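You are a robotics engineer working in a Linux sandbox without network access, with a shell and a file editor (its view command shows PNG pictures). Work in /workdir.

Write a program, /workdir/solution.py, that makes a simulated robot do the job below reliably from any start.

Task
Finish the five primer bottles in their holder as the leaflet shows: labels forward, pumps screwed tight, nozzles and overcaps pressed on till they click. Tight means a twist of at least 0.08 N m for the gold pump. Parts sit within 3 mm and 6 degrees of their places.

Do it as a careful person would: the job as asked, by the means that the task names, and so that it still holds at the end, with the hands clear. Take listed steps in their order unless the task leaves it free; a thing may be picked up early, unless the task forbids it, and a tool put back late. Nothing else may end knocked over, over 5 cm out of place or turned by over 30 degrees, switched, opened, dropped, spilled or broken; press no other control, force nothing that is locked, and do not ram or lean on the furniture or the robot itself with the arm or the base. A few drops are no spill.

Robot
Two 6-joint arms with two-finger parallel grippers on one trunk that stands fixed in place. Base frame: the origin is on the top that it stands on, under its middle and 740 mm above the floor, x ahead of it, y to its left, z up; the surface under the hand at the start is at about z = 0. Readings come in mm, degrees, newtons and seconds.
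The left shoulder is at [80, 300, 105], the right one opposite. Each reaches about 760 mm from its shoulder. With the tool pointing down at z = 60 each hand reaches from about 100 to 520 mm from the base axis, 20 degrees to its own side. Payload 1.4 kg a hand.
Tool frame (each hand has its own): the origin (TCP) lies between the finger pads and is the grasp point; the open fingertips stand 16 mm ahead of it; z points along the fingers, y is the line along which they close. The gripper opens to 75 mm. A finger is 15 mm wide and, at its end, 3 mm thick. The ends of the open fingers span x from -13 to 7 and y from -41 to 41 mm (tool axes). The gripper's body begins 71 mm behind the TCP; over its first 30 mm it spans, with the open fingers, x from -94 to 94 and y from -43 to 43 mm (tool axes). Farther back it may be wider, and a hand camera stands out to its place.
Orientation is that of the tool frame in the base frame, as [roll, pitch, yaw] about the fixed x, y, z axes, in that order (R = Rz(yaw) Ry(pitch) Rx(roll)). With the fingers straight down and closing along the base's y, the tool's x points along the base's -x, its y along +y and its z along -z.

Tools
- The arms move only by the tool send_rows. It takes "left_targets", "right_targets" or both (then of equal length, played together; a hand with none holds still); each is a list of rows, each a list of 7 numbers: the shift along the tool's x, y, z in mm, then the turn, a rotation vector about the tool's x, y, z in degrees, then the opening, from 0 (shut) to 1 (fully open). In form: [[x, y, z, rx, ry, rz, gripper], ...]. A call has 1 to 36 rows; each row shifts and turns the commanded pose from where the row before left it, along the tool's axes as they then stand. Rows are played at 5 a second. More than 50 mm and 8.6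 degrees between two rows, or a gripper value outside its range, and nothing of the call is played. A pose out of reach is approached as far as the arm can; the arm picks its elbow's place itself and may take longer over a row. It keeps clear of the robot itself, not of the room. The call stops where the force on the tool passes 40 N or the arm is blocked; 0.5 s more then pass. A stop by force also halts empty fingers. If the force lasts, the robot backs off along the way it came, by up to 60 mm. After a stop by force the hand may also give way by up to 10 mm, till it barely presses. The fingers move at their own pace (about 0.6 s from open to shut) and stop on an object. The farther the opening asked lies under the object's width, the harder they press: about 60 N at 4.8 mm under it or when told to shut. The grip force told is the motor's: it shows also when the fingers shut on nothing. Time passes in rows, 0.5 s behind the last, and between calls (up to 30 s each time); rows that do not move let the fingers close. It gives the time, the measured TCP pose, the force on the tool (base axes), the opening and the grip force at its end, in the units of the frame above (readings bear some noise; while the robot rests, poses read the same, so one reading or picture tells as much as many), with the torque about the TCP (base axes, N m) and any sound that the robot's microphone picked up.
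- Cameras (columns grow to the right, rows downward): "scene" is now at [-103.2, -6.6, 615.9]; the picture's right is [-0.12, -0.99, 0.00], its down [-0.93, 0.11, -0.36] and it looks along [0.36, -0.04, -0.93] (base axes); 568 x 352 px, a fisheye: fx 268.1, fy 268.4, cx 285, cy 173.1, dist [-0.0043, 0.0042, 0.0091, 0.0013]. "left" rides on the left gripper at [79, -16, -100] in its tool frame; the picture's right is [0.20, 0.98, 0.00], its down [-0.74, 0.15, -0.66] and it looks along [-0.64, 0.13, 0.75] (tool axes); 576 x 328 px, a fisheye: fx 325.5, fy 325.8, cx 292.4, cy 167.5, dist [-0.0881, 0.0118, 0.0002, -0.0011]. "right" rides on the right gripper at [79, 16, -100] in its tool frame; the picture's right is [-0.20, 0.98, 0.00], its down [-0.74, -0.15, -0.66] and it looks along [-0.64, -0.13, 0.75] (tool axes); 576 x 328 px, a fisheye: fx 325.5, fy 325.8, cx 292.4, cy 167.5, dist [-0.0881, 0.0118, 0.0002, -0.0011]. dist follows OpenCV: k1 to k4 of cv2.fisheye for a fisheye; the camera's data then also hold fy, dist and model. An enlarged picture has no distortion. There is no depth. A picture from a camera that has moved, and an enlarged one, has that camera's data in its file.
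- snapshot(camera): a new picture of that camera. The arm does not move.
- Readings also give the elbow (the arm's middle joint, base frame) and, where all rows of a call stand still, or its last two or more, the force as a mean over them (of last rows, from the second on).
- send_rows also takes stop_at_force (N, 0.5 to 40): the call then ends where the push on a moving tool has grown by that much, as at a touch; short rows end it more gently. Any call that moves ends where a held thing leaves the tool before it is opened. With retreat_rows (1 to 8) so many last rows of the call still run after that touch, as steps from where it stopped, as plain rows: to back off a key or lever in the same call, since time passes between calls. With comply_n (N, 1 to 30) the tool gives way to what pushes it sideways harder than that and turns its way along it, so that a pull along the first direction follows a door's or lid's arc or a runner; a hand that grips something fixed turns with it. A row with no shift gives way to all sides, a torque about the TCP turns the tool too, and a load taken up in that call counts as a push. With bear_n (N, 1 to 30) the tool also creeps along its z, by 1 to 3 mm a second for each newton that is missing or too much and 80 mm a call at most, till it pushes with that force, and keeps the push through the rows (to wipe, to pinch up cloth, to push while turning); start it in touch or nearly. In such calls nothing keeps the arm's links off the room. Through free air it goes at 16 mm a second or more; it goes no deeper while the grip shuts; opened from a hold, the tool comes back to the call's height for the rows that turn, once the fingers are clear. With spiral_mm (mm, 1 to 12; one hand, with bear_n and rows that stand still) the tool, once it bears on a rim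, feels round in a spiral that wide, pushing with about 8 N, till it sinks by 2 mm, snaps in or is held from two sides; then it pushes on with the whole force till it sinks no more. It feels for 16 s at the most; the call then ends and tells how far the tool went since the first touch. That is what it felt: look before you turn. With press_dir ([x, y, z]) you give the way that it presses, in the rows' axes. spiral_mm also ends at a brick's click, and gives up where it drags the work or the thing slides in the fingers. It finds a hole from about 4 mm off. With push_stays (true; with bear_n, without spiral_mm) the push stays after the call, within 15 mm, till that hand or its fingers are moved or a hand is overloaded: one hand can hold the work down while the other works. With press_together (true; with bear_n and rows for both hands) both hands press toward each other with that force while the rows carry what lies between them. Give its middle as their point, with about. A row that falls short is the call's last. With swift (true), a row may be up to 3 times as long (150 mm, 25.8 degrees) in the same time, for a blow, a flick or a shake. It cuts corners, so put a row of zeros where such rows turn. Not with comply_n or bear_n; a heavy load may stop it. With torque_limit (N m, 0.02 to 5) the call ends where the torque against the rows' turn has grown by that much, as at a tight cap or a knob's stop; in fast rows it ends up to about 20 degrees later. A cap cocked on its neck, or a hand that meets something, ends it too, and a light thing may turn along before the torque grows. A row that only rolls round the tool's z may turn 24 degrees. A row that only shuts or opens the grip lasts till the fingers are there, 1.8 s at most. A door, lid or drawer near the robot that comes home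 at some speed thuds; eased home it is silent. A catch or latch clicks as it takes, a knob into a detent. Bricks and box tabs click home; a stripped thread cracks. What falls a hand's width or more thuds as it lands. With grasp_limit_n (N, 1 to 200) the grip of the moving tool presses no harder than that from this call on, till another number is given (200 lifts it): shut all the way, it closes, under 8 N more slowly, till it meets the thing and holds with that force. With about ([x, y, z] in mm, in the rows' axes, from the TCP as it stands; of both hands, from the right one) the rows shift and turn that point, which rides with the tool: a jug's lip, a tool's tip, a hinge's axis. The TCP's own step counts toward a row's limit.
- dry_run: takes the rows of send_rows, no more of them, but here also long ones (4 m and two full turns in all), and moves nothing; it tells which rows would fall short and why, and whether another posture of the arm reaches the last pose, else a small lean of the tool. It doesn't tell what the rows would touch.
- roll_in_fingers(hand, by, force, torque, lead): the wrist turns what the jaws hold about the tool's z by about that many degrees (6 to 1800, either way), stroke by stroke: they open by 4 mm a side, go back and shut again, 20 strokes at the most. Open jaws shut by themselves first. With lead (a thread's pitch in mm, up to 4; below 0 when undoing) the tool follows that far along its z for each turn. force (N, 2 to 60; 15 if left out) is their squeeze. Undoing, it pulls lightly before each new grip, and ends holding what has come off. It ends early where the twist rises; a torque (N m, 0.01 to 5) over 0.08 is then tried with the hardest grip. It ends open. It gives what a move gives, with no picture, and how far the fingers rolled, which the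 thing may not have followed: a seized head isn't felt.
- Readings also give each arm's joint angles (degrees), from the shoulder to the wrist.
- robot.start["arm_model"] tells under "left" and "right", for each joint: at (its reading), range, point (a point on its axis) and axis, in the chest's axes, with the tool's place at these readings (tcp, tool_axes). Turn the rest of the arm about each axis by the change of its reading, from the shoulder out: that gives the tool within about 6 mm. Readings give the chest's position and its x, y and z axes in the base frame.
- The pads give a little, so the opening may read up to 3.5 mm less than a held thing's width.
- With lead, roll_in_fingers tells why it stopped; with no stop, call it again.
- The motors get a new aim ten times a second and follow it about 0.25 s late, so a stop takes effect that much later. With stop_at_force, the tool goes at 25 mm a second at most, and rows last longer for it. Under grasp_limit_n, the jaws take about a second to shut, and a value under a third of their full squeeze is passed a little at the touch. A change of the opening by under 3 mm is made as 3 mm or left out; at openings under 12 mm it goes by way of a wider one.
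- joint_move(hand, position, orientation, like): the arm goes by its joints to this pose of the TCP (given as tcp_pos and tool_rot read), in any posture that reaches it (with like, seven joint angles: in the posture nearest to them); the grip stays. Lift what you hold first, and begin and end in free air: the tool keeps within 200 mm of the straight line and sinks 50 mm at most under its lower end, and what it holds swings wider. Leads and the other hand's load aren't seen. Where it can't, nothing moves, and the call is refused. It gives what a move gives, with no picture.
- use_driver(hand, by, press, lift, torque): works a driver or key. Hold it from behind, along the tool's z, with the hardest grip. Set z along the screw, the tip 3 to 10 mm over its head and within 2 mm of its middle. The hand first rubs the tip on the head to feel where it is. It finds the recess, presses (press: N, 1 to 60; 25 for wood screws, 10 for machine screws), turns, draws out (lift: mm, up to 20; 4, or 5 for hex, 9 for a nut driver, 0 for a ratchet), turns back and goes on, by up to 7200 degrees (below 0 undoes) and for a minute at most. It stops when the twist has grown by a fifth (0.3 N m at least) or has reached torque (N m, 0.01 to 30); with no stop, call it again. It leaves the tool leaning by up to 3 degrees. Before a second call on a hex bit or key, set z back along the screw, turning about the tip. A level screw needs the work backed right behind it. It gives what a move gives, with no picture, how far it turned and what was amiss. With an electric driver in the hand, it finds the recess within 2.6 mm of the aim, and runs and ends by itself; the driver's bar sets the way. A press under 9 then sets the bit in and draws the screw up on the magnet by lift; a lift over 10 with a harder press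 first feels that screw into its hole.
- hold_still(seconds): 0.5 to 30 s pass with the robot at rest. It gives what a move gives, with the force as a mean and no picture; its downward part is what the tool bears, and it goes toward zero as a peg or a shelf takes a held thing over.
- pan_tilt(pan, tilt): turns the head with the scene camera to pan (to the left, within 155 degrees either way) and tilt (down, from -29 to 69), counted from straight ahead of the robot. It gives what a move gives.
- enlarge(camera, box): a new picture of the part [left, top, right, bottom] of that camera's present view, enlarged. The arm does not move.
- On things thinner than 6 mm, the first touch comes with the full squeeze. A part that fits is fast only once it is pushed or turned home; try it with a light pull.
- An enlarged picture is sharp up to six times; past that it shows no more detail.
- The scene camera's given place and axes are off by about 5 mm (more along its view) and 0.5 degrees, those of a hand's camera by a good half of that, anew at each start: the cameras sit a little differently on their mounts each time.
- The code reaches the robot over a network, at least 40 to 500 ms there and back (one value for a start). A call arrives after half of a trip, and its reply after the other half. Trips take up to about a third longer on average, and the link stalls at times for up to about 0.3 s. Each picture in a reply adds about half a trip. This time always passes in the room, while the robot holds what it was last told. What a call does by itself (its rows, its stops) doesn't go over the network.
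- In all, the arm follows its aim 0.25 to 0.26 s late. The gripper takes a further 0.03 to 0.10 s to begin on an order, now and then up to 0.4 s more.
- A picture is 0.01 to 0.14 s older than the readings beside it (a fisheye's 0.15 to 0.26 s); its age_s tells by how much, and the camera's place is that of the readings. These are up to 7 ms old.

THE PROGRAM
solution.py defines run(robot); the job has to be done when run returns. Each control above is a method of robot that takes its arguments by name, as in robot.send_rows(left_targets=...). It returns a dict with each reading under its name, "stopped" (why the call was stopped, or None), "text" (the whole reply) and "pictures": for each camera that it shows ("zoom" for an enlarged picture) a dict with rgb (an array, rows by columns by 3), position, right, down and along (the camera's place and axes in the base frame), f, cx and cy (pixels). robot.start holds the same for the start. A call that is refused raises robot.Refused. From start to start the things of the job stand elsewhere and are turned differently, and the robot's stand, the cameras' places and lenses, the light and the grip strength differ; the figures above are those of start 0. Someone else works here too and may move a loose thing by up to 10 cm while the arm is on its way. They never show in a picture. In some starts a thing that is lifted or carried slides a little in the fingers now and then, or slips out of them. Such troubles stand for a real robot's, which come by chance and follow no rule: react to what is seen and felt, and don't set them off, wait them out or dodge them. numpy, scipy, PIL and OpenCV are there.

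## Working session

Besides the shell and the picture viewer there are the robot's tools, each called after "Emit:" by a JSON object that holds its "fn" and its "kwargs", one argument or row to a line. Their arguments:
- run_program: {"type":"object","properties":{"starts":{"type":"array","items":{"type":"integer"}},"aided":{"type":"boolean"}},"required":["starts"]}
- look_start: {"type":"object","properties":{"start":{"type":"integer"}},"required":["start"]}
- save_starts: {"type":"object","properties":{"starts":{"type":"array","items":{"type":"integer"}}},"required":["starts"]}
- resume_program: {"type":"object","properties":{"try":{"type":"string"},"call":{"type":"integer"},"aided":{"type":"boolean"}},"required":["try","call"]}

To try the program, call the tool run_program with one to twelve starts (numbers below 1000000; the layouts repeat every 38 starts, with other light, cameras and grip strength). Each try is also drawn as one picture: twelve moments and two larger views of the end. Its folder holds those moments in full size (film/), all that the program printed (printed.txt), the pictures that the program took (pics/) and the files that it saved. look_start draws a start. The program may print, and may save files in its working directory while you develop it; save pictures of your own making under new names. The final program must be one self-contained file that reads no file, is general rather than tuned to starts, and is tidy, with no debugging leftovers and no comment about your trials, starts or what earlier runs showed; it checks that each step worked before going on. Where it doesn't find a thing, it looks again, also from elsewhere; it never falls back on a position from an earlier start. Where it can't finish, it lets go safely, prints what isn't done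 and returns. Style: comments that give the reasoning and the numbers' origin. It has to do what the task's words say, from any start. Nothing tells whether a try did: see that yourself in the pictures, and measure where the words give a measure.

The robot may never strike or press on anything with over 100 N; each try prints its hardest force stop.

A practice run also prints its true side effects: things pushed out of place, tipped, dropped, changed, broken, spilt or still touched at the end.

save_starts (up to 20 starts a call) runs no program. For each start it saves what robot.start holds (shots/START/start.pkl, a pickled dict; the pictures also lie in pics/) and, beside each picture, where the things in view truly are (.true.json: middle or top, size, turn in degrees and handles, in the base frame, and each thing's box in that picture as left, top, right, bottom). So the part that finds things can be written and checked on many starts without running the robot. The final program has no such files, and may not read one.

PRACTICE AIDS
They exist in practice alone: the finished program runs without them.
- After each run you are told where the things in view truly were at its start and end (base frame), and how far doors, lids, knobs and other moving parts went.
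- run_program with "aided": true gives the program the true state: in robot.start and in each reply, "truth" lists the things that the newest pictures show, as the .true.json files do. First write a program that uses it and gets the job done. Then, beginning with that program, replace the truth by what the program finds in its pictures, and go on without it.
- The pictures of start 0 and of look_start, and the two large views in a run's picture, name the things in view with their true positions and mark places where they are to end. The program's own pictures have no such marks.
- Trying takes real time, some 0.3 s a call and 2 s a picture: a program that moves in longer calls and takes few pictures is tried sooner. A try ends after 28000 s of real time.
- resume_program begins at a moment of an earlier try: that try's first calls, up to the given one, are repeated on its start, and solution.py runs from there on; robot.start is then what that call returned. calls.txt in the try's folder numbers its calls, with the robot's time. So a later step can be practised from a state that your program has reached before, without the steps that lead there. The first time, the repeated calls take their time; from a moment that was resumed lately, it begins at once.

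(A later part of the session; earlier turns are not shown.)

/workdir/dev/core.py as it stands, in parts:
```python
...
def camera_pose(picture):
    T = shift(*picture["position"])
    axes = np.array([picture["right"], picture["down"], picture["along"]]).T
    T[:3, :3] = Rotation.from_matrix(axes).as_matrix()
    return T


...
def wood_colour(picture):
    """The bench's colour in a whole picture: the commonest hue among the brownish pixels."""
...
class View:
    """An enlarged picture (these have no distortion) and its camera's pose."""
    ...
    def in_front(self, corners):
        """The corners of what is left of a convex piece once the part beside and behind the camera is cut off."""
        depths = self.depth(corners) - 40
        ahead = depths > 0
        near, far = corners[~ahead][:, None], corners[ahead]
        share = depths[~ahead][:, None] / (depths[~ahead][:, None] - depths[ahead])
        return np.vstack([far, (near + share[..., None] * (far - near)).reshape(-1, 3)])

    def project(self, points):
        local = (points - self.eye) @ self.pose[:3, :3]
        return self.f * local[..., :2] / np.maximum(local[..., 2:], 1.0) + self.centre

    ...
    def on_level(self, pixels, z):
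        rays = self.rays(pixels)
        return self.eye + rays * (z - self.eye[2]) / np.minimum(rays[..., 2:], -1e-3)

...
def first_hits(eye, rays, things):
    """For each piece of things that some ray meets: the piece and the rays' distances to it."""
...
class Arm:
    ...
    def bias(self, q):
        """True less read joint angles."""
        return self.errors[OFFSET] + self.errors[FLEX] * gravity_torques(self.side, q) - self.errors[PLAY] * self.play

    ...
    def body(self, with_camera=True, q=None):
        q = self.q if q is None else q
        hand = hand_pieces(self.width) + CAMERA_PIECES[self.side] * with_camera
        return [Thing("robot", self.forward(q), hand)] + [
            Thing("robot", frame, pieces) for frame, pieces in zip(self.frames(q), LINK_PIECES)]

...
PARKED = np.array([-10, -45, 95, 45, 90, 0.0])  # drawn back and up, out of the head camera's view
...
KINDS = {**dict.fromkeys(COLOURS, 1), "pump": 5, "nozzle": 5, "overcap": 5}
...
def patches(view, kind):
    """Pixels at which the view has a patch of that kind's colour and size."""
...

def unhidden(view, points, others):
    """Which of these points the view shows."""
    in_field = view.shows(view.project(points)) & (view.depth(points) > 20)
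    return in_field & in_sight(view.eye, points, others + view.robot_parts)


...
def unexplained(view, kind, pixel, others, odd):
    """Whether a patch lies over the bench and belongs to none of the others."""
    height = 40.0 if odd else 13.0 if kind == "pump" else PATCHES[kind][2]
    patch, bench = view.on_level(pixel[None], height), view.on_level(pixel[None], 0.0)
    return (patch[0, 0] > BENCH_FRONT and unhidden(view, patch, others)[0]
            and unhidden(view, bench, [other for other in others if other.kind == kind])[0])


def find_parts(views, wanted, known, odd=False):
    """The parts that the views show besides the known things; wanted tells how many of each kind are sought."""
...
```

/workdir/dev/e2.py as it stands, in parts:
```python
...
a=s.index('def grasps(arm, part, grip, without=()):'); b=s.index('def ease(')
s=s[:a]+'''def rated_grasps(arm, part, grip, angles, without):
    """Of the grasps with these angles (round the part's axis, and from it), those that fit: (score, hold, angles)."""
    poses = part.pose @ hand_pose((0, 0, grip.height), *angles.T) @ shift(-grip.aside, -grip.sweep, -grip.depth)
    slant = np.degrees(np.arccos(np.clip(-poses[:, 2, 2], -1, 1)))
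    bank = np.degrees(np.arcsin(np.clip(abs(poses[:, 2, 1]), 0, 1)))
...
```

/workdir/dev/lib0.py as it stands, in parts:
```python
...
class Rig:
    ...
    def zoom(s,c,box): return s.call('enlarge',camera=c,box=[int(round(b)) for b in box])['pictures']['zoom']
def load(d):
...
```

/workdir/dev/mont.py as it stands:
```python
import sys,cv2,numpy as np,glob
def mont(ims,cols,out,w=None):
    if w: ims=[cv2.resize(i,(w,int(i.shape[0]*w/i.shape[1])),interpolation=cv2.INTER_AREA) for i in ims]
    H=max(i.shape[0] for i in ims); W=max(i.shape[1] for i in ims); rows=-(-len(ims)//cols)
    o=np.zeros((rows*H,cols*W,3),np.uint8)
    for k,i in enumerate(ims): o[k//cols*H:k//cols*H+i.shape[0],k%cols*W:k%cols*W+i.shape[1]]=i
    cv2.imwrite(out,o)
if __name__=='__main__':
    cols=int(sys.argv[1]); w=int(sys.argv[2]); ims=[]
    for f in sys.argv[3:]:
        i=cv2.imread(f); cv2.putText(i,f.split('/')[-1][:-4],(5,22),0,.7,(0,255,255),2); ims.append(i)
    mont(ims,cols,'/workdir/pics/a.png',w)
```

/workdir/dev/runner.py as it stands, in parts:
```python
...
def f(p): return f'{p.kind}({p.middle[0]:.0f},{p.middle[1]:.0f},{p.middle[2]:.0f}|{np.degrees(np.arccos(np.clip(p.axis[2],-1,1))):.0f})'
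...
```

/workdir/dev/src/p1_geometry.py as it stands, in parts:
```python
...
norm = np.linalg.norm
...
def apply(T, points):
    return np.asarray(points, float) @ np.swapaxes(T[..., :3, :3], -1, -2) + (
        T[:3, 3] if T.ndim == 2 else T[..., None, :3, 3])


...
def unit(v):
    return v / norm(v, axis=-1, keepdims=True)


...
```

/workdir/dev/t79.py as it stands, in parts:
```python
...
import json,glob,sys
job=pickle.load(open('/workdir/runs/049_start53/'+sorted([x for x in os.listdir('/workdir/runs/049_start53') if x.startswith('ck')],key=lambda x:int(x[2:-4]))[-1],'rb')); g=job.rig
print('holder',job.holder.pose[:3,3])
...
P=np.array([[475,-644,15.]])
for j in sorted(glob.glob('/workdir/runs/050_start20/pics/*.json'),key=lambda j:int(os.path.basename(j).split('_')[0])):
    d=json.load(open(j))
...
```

View /workdir/pics/a.png

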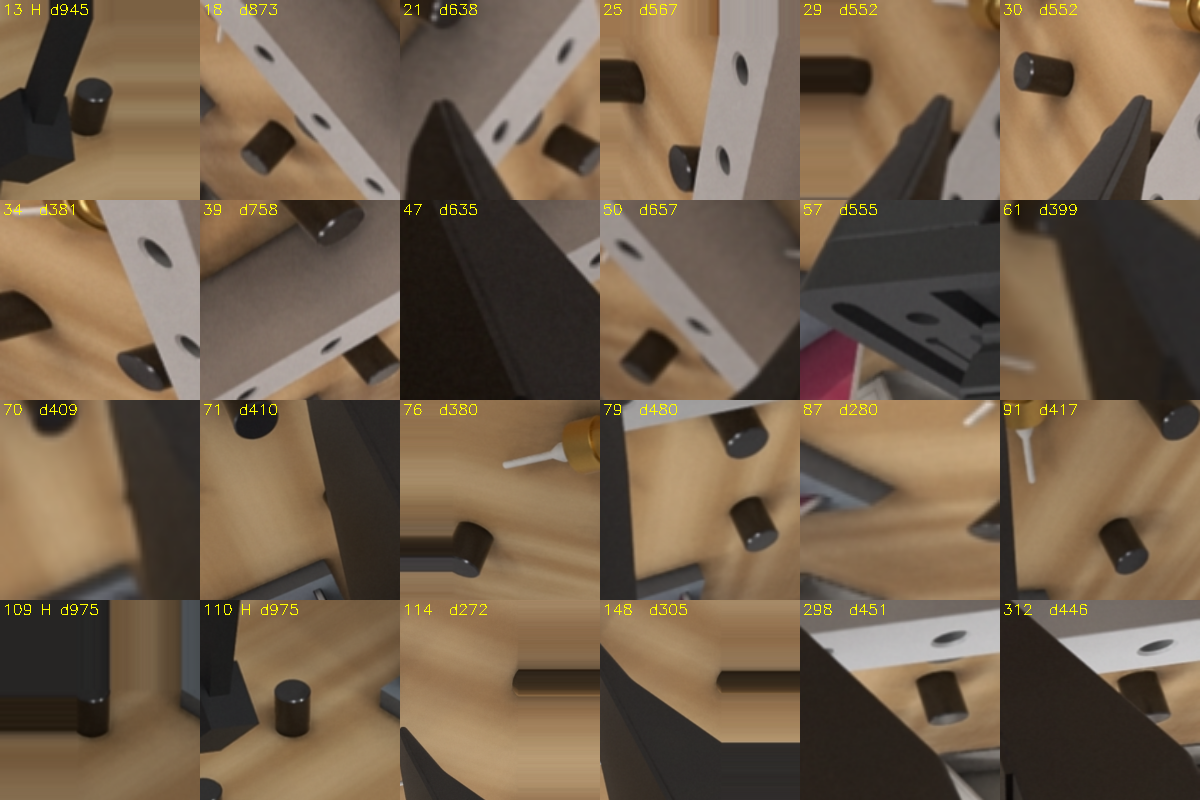

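```bash
cd /workdir/dev; cat > t81.py <<'EOF'
from runner import *
import json,glob,sys
from PIL import Image
d='/workdir/runs/049_start53/'
job=pickle.load(open(d+sorted([x for x in os.listdir(d) if x.startswith('ck')],key=lambda x:int(x[2:-4]))[-1],'rb')); g=job.rig
def pic(run,n,c='zoom'):
    p=json.load(open(f'/workdir/runs/{run}/pics/{n:03d}_{c}.json')); p['rgb']=np.array(Image.open(f'/workdir/runs/{run}/pics/{n:03d}_{c}.png').convert('RGB')); return p
wood=wood_colour(pic('050_start20',0,'scene'))
parts=[b for a in g.arms for b in a.body(q=PARKED+a.bias(PARKED))]
known=[t for t in g.things if t.kind not in KINDS]
p=pic('050_start20',110); v=View(p,camera_pose(p),wood,parts); P=np.array([[475,-644,15.]])
print('px',v.project(P),v.size,'unhidden',unhidden(v,P,known),[ (t.kind,pc.middle,h) for t,pc,h in first_hits(v.eye,unit(P-v.eye),known+parts) if np.isfinite(h).any()])
print([ (px,unexplained(v,'overcap',px,known,False)) for px in patches(v,'overcap') if norm(px-v.project(P)[0])<30])
print([f(x)+'%.2f'%x.quality for x in find_parts([v],{'overcap':5},known)])
im=cv2.cvtColor(p['rgb'],cv2.COLOR_RGB2BGR).copy()
for t in parts+known:
    for pc in t.pieces:
        c=v.in_front(apply(t.pose,pc.corners))
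        if len(c)>2 and t.kind in('robot','other'): cv2.polylines(im,[cv2.convexHull(v.project(c).astype(np.int32))],True,(0,255,0),1)
cv2.imwrite('/workdir/pics/a.png',im)
E=[]
for j in sorted(glob.glob('/workdir/runs/050_start20/pics/*zoom.json'),key=lambda j:int(os.path.basename(j).split('_')[0])):
    q=json.load(open(j)); T=camera_pose(q); k=int(os.path.basename(j).split('_')[0])
    if not(T[0,3]<-50 and T[2,3]>550) and (110<k<200 or 1150<k<1400):
        w=View(pic('050_start20',k),T,wood); c=w.on_level(w.size/2,10); E.append(f'{k}:{c[0]:.0f},{c[1]:.0f}')
print(' '.join(E))
EOF
python t81.py
```

```text
px [[349.6 225.6]] [568 568] unhidden [False] [('robot', array([  40.,    0., -118.]), array([438.])), ('robot', array([  88.,   18., -111.]), array([439.4]))]
[(array([342., 243.]), np.False_)]
['overcap(431,-378,15|0)1.00', 'overcap(440,-520,15|0)0.87']
114:411,-548 117:122,-657 121:151,-533 124:89,-439 127:210,-296 131:225,-72 134:83,-679 138:346,-99 141:318,-131 144:346,-165 148:454,-509 152:289,-302 155:244,-230 159:352,-349 163:107,-63 171:124,-48 175:366,-64 189:339,-61 193:381,52 1153:443,-559 1163:472,-581 1166:421,-338 1180:415,-336 1188:395,-89 1191:308,-188 1194:274,-71 1219:339,-16 1222:293,-11 1225:236,-71 1228:161,-631 1231:367,-78 1234:358,-56 1239:353,-51 1242:356,-52 1247:366,-77 1252:288,-63 1260:392,-90 1263:308,-189 1266:276,-69 1291:347,-41 1297:287,-56 1303:301,-33 1311:393,-91 1314:309,-188 1325:309,-182 1333:392,-91 1336:308,-188 1339:276,-69 1364:344,-35 1367:360,-62 1370:96,-607 1373:361,-58 1376:347,-32 1379:276,-95 1382:359,-107 1385:230,-77 1388:281,-100 1391:260,-6 1396:244,-59
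```

View /workdir/pics/a.png

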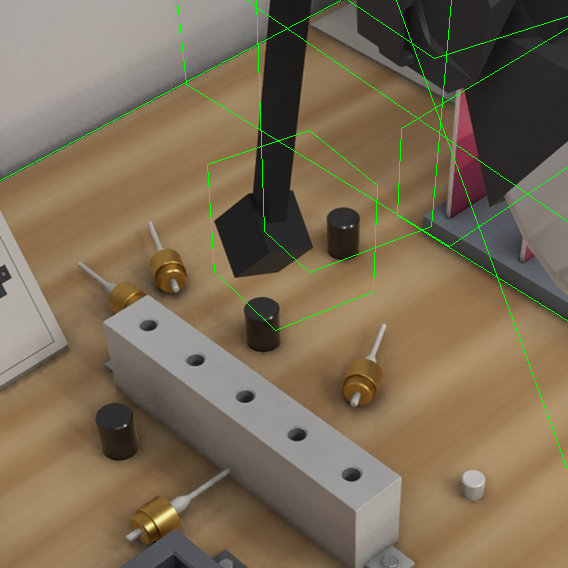

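```bash
cd /workdir/dev; P=/workdir/runs/050_start20/pics; python mont.py 4 330 $P/1239_zoom.png $P/1242_zoom.png $P/1247_zoom.png $P/1252_zoom.png $P/1291_zoom.png $P/1297_zoom.png $P/1303_zoom.png $P/1325_zoom.png; awk '$1>=1200 && $1<=1345 {printf "%s:%s ", $1, substr($4,1,4)}' /workdir/runs/050_start20/calls.txt | sed 's/[0-9]*:dry_ //g; s/[0-9]*:snap //g'
```

```text
1200:send 1201:enla 1203:send 1204:enla 1205:send 1206:send 1207:send 1209:send 1210:pan_ 1212:enla 1213:enla 1214:pan_ 1216:enla 1217:enla 1218:pan_ 1220:enla 1221:enla 1222:pan_ 1224:enla 1225:enla 1227:send 1228:enla 1230:send 1232:send 1233:send 1234:enla 1236:send 1237:send 1239:send 1240:enla 1241:send 1242:send 1243:send 1245:send 1247:send 1248:enla 1250:send 1251:enla 1252:send 1253:send 1254:send 1255:send 1256:send 1257:send 1258:send 1259:send 1260:send 1261:send 1262:enla 1263:send 1264:send 1265:send 1267:send 1269:send 1270:enla 1272:send 1273:enla 1275:send 1276:enla 1277:send 1278:send 1279:send 1281:send 1282:pan_ 1284:enla 1285:enla 1286:pan_ 1288:enla 1289:enla 1290:pan_ 1292:enla 1293:enla 1294:pan_ 1296:enla 1297:enla 1299:send 1300:enla 1302:send 1303:enla 1305:send 1306:enla 1308:send 1309:enla 1311:send 1312:enla 1314:send 1315:enla 1317:send 1318:enla 1320:send 1321:enla 1323:send 1324:enla 1326:send 1327:enla 1329:send 1331:send 1332:enla 1333:send 1334:send 1335:send 1337:send 1338:send 1340:send 1341:enla 1343:send 1344:enla 1345:send 
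```

View /workdir/pics/a.png

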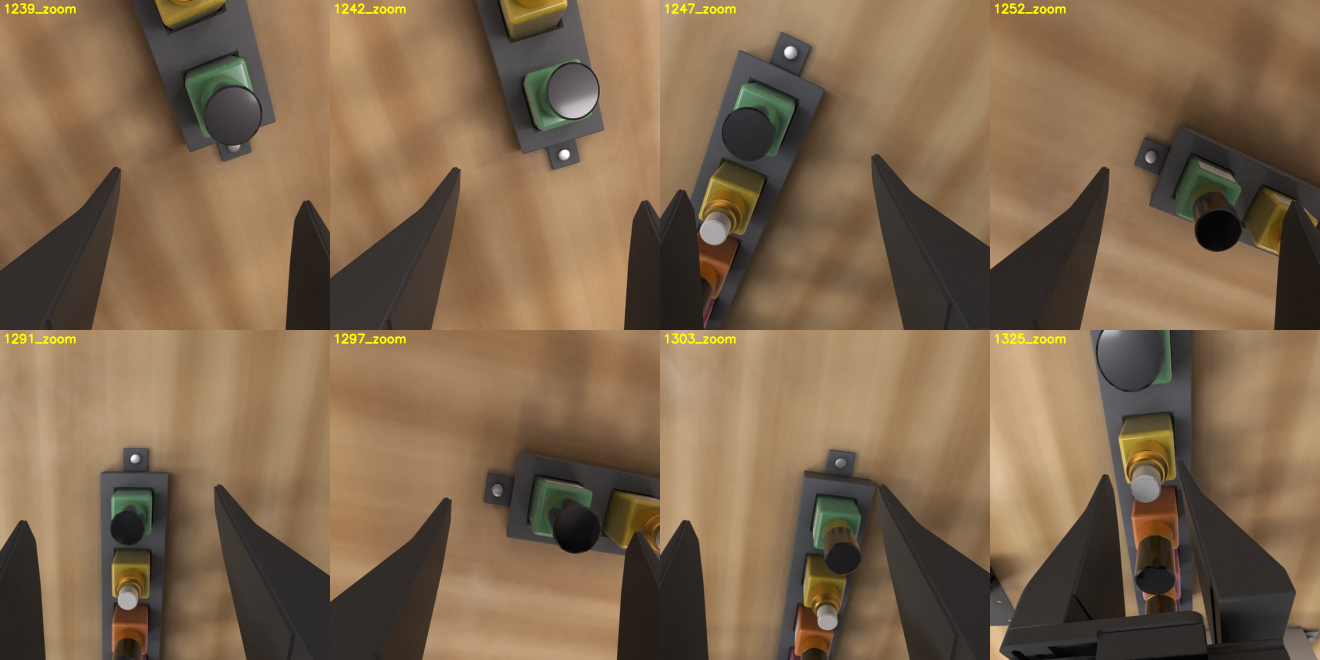

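```bash
cd /workdir/runs/050_start23; awk '$2>=1100 && $2<=2480 && $4!="dry_run" && $4!="snapshot" {k=substr($4,1,1); if ($4=="pan_tilt") k="P"; if (k=="e"||k=="P"&&last!="P"||k=="j") printf " %s%s(%d)", k,$1,$2; else printf "."; last=k}' calls.txt | sed 's/ P[0-9]*([0-9]*) e[0-9]*([0-9]*) e[0-9]*([0-9]*) P[0-9]*([0-9]*) e[0-9]*([0-9]*) e[0-9]*([0-9]*) P[0-9]*([0-9]*) e[0-9]*([0-9]*) e[0-9]*([0-9]*) P\([0-9]*([0-9]*)\) e[0-9]*([0-9]*) e[0-9]*([0-9]*)/\nSURVEY\1/g; s/\(\.\.e[0-9]*([0-9]*)\)/\1/g' | sed -E 's/(\. e[0-9]+\([0-9]+\)){4,}/ [search]/g' | cut -c1-600; grep -v 's [a-z_]*$' calls.txt | head; ls pics | grep -c zoom.png; grep -c enlarge calls.txt
```

```text
.. j688(1103)..... j694(1116). e696(1118)....
SURVEY714(1132). e720(1151). e723(1159).. e728(1171)........... e740(1184). e743(1190)......... e755(1209)....... e763(1218).. e767(1225)....... e775(1233).......... e788(1254)............ j801(1280).. e806(1291). e809(1297). e812(1305)....
SURVEY830(1320). e836(1342).. e841(1353).. e846(1363). e849(1364).. e854(1373).. e859(1381).. e864(1390). [search].. e883(1421).. e888(1430).. e893(1440). e896(1448).. e901(1458). e904(1463). e907(1467).. e912(1476). [search].. e934(1512).. e939(1520). e942(1523).. e947(1530). [search].. e966(1563)....... e974(1572). e977(1579)....... e986(1591)............... e1002(1608).. e1006(1614)............ e1020(1633).......
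SURVEY1041(1653). e1047(1674).. e1052(1683).. e1057(1692). e1060(1695). e1063(1700).. e1068(1711). e1071(1719). [search].. e1102(1778). [search]........ e1164(1868).. e1168(1875)..... e1175(1885).......
SURVEY1196(1905). e1202(1925).. e1207(1935). [search].. e1229(1970).. e1234(1977).. e1239(1986).. e1244(1996). e1247(2003).. e1252(2013). [search].. e1295(2074). [search]....... e1326(2118).... e1332(2126)..... e1339(2138).......
SURVEY1360(2157). e1366(2176).. e1371(2185). e1374(2190). [search].. e1393(2220). e1396(2225). [search].. e1469(2323).. e1474(2334)............. e1488(2348).. e1492(2355)..... e1499(2365).......
SURVEY1520(2385). e1526(2401).. e1531(2411).. e1536(2422). [search]
423
423
```

```bash
cd /workdir/runs/050_start23; python - <<'EOF'
import glob,os
calls=[int(l.split()[0]) for l in open('calls.txt') if 'enlarge' in l]
pics=sorted(glob.glob('pics/*zoom.png'),key=lambda j:int(os.path.basename(j).split('_')[0]))
m=dict(zip(calls,pics)); import pickle
os.system('cd /workdir/dev; python mont.py 6 250 '+' '.join('/workdir/runs/050_start23/'+m[c] for c in (763,767,775,788,806,812,986,1002,1006,1020,1164,1168,1175,1326,1332,1339,1492,1499)))
print([m[c] for c in (763,767,775,788,806,812,986,1002,1006,1020,1164,1168,1175,1326,1332,1339,1492,1499)])
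EOF
```

```text
['pics/814_zoom.png', 'pics/818_zoom.png', 'pics/826_zoom.png', 'pics/839_zoom.png', 'pics/858_zoom.png', 'pics/864_zoom.png', 'pics/1041_zoom.png', 'pics/1057_zoom.png', 'pics/1061_zoom.png', 'pics/1076_zoom.png', 'pics/1222_zoom.png', 'pics/1226_zoom.png', 'pics/1233_zoom.png', 'pics/1386_zoom.png', 'pics/1392_zoom.png', 'pics/1399_zoom.png', 'pics/1553_zoom.png', 'pics/1560_zoom.png']
```

View /workdir/pics/a.png

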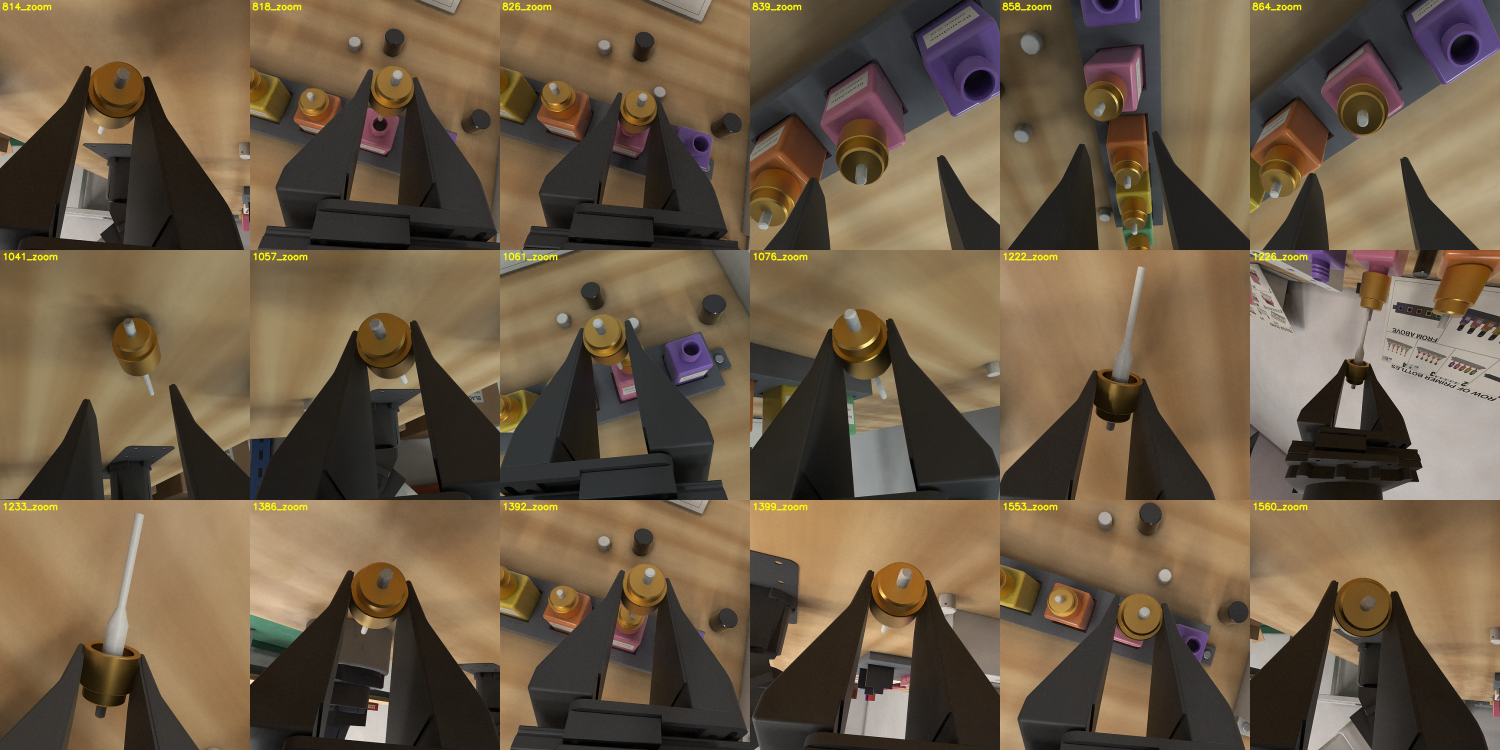

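```bash
cd /workdir/runs/050_start23; sed -n '730,816p' calls.txt | awk '{printf "%s:%s:%s ", $1,$2,substr($4,1,4)}'; cd /workdir/dev; P=/workdir/runs/050_start23/pics; ls $P | grep -E '^(79[0-9]|8[0-6][0-9])_.*png' | tr '\n' ' '; python mont.py 4 380 $P/791_zoom.png $P/794_zoom.png $P/806_zoom.png $P/839_zoom.png $P/858_zoom.png $P/861_zoom.png $P/864_zoom.png $P/1226_zoom.png
```

```text
730:1174.2:send 731:1175.4:send 732:1176.6:send 733:1177.8:send 734:1178.7:send 735:1179.7:send 736:1180.7:send 737:1181.6:send 738:1183.0:send 739:1184.4:send 740:1184.4:enla 741:1184.6:dry_ 742:1190.6:send 743:1190.7:enla 744:1191.9:send 745:1193.1:send 746:1194.1:send 747:1195.0:send 748:1196.2:send 749:1197.4:send 750:1199.0:send 751:1199.3:dry_ 752:1203.7:send 753:1203.8:dry_ 754:1209.1:send 755:1209.1:enla 756:1210.4:send 757:1211.6:send 758:1212.8:send 759:1214.0:send 760:1215.2:send 761:1216.8:send 762:1218.2:send 763:1218.2:enla 764:1218.4:dry_ 765:1223.8:send 766:1224.9:send 767:1225.0:enla 768:1226.3:send 769:1227.3:send 770:1228.3:send 771:1229.5:send 772:1230.6:send 773:1231.8:send 774:1233.0:send 775:1233.0:enla 776:1234.1:send 777:1235.1:send 778:1236.1:send 779:1237.2:send 780:1238.4:send 781:1239.4:send 782:1241.0:send 783:1242.6:send 784:1242.7:dry_ 785:1248.9:send 786:1249.0:dry_ 787:1254.6:send 788:1254.7:enla 789:1255.9:send 790:1257.1:send 791:1258.3:send 792:1260.6:send 793:1266.6:send 794:1267.7:send 795:1273.7:send 796:1274.9:send 797:1276.3:send 798:1277.2:send 799:1278.4:send 800:1279.4:send 801:1280.2:join 802:1280.3:dry_ 803:1286.9:send 804:1287.3:dry_ 805:1291.5:send 806:1291.5:enla 807:1291.8:dry_ 808:1297.6:send 809:1297.6:enla 810:1297.9:dry_ 811:1305.1:send 812:1305.2:enla 813:1306.3:send 814:1307.4:send 815:1309.0:send 816:1309.1:dry_ 790_zoom.png 793_zoom.png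 806_zoom.png 814_zoom.png 818_zoom.png 826_zoom.png 839_zoom.png 858_zoom.png 861_zoom.png 864_zoom.png [ WARN:0@0.007] global loadsave.cpp:275 findDecoder imread_('/workdir/runs/050_start23/pics/791_zoom.png'): can't open/read file: check file path/integrity
[ WARN:0@0.007] global loadsave.cpp:275 findDecoder imread_('/workdir/runs/050_start23/pics/794_zoom.png'): can't open/read file: check file path/integrity
Traceback (most recent call last):
  File "/workdir/dev/mont.py", line 12, in <module>
    mont(ims,cols,'/workdir/pics/a.png',w)
    ~~~~^^^^^^^^^^^^^^^^^^^^^^^^^^^^^^^^^^
  File "/workdir/dev/mont.py", line 3, in mont
    if w: ims=[cv2.resize(i,(w,int(i.shape[0]*w/i.shape[1])),interpolation=cv2.INTER_AREA) for i in ims]
                                   ^^^^^^^
AttributeError: 'NoneType' object has no attribute 'shape'
```

View /workdir/pics/a.png

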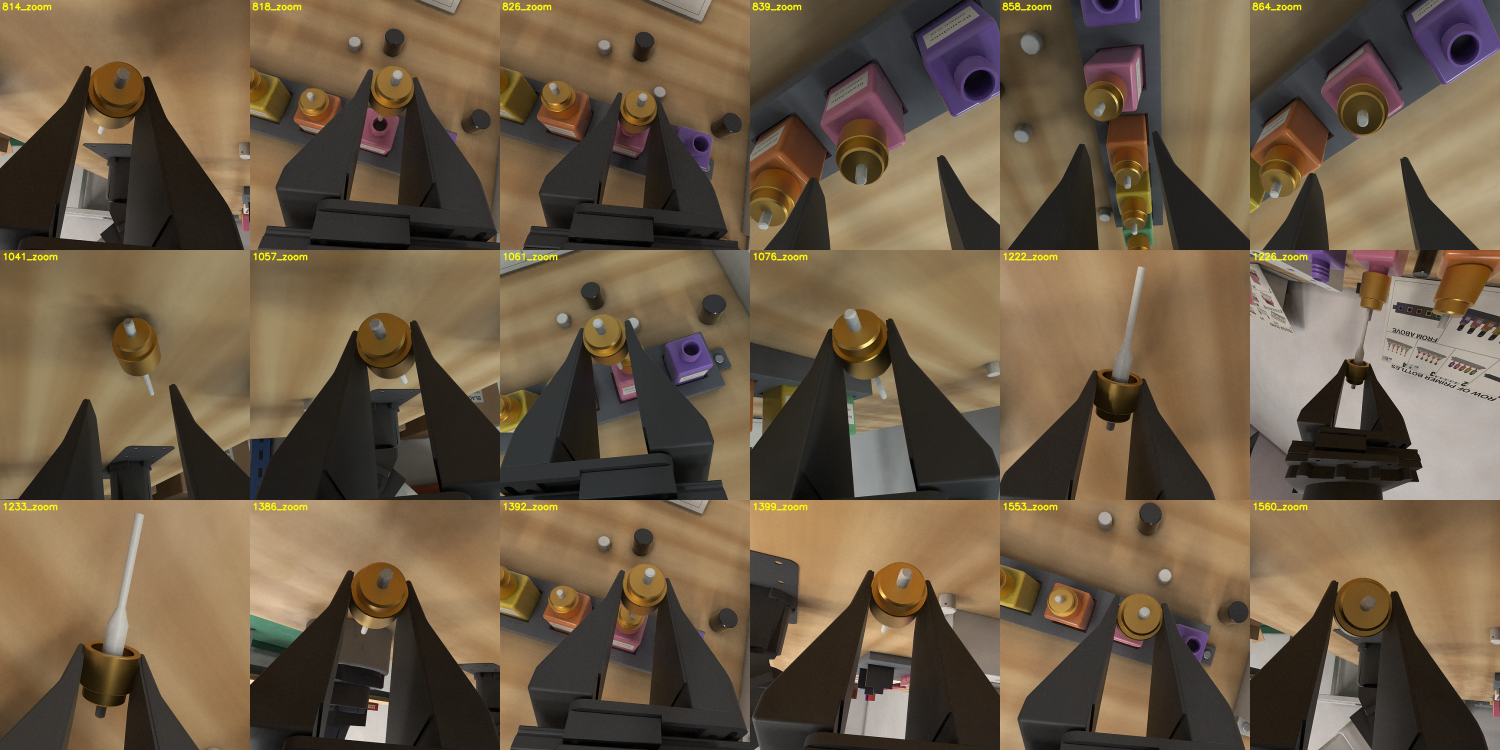

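```bash
cd /workdir/dev; P=/workdir/runs/050_start23/pics; python mont.py 3 480 $P/839_zoom.png $P/858_zoom.png $P/861_zoom.png $P/864_zoom.png $P/1061_zoom.png $P/1226_zoom.png; sed -n '640,702p' /workdir/runs/050_start23/calls.txt | awk '{printf "%s:%s:%s ", $1,$2,substr($4,1,4)}'
```

```text
640:999.8:send 641:1000.0:dry_ 642:1003.9:send 643:1004.0:enla 644:1005.3:send 645:1006.5:send 646:1007.6:send 647:1008.8:send 648:1010.6:send 649:1016.6:send 650:1018.2:send 651:1024.2:send 652:1025.4:send 653:1026.3:send 654:1027.3:send 655:1028.3:send 656:1030.1:send 657:1036.1:send 658:1037.7:send 659:1043.6:send 660:1044.8:send 661:1045.8:send 662:1046.8:send 663:1047.7:send 664:1048.9:send 665:1050.5:send 666:1050.6:dry_ 667:1056.6:send 668:1057.1:dry_ 669:1062.7:send 670:1062.7:enla 671:1063.0:dry_ 672:1070.2:send 673:1070.3:enla 674:1071.5:send 675:1072.5:send 676:1073.7:send 677:1074.9:send 678:1076.8:send 679:1082.8:send 680:1084.0:send 681:1090.0:send 682:1091.0:send 683:1091.9:send 684:1092.9:send 685:1094.7:send 686:1101.1:send 687:1102.3:send 688:1103.1:join 689:1108.2:send 690:1109.2:send 691:1111.0:send 692:1114.7:send 693:1115.9:send 694:1116.6:join 695:1118.2:send 696:1118.3:enla 697:1119.5:send 698:1121.0:send 699:1122.6:send 700:1122.7:dry_ 701:1125.9:send 702:1127.7:pan_ 
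```

View /workdir/pics/a.png

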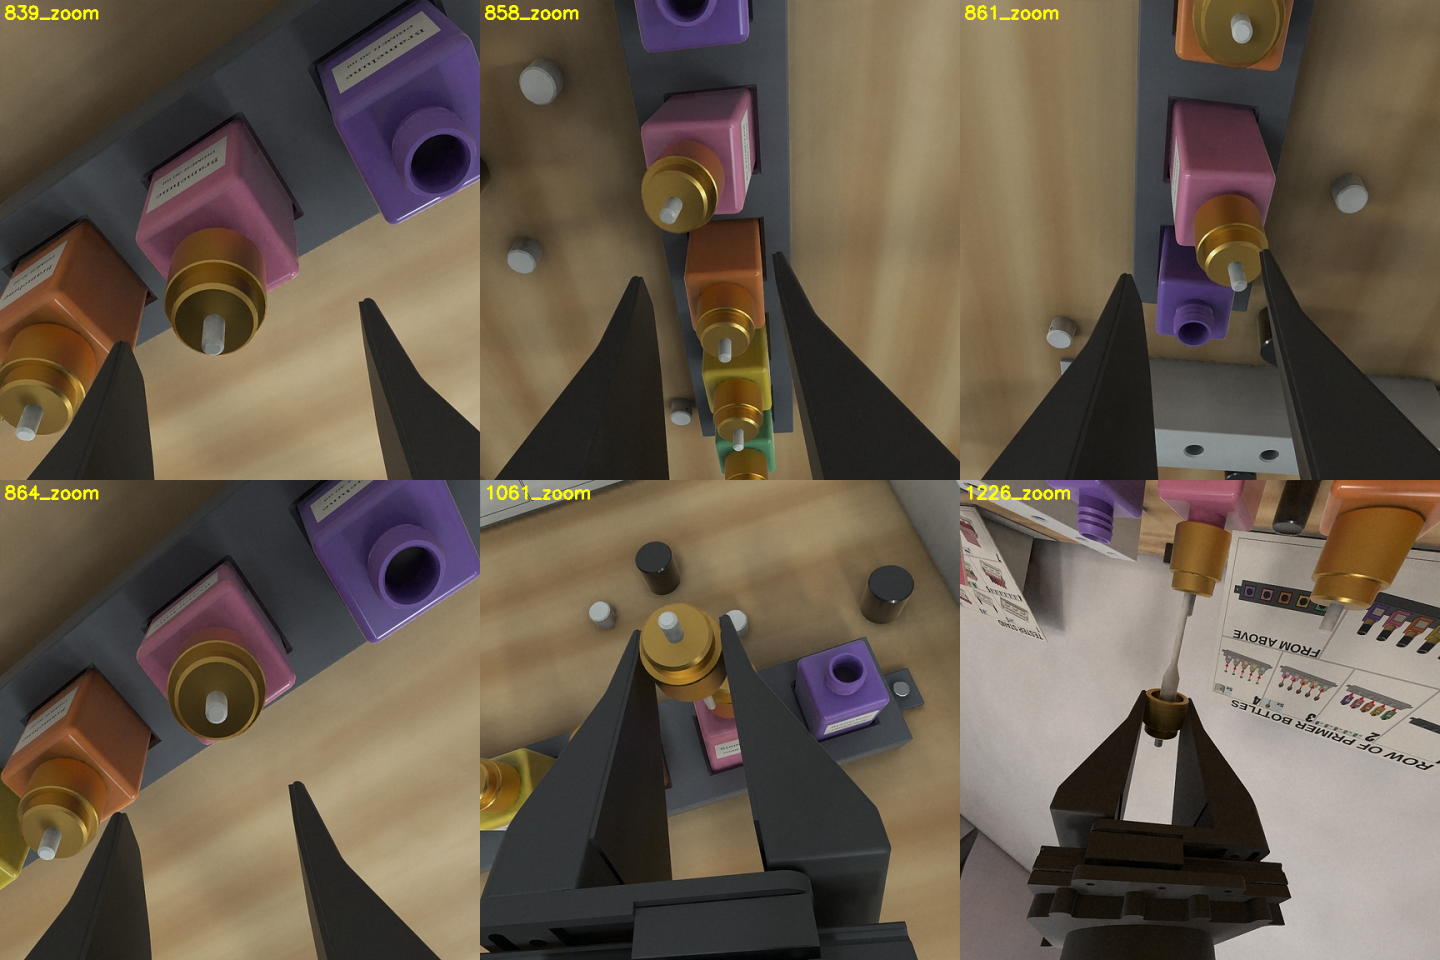

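```bash
cd /workdir/dev; ls; wc -l src/*.py; ls ../runs | tail -12
```

```text
__pycache__
build.py
bundle.py
cal0.pkl
cal0.py
cal1.py
cal2.py
cal3.py
cal4.py
cal5.py
calls.py
cap0.pkl
cap1.pkl
core.py
dbg.py
e.py
e1.py
e2.py
e3.py
e4.py
e5.py
e6.py
e7.py
ends.pkl
exp_cal.py
exp_drop.py
exp_hull.py
exp_hull2.py
exp_hull3.py
exp_lean.py
exp_measure.py
exp_self.py
exp_self2.py
final.py
groups.pkl
harness.py
lab.pkl
layouts.pkl
lg.py
lib0.py
maps.py
mklay.py
mont.py
o.txt
o1.txt
o2.txt
o_0.txt
o_13.txt
o_4.txt
o_8.txt
old.py
pl.py
plansim.py
ps_a.txt
ps_b.txt
recase.py
replay.py
runner.py
selfb.pkl
selfq.pkl
selfq2.pkl
sm.py
src
src_ctx10
src_ctx11
src_ctx12
src_ctx3
src_ctx4
src_ctx6
src_ctx7
src_ctx8
src_ctx9
stats.py
sub.py
t1.py
t10.py
t11.py
t12.py
t13.py
t14.py
t15.py
t16.py
t2.py
t20.py
t21.py
t22.py
t23.py
t24.py
t25.py
t3.py
t30.py
t31.py
t32.py
t33.py
t34.py
t35.py
t4.py
t40.py
t41.py
t42.py
t43.py
t44.py
t45.py
t46.py
t47.py
t48.py
t49.py
t5.py
t50.py
t51.py
t52.py
t53.py
t54.py
t55.py
t56.py
t57.py
t58.py
t59.py
t6.py
t60.py
t61.py
t62.py
t63.py
t64.py
t65.py
t66.py
t67.py
t68.py
t69.py
t7.py
t70.py
t71.py
t72.py
t73.py
t74.py
t75.py
t76.py
t77.py
t78.py
t79.py
t8.py
t80.py
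t81.py
t9.py
unused.py
why.py
wrapper.py
    26 src/p0_head.py
   219 src/p1_geometry.py
   315 src/p2_vision.py
   148 src/p3_kinematics.py
   197 src/p4_robot.py
   253 src/p5_motion.py
   195 src/p6_calibration.py
   346 src/p7_survey.py
   228 src/p8_grasps.py
   425 src/p9_handling.py
   347 src/pa_job.py
  2699 total
046_start8
047_start0
047_start1
048_start17
049_start2
049_start49
049_start53
049_start55
050_start20
050_start21
050_start22
050_start23
```

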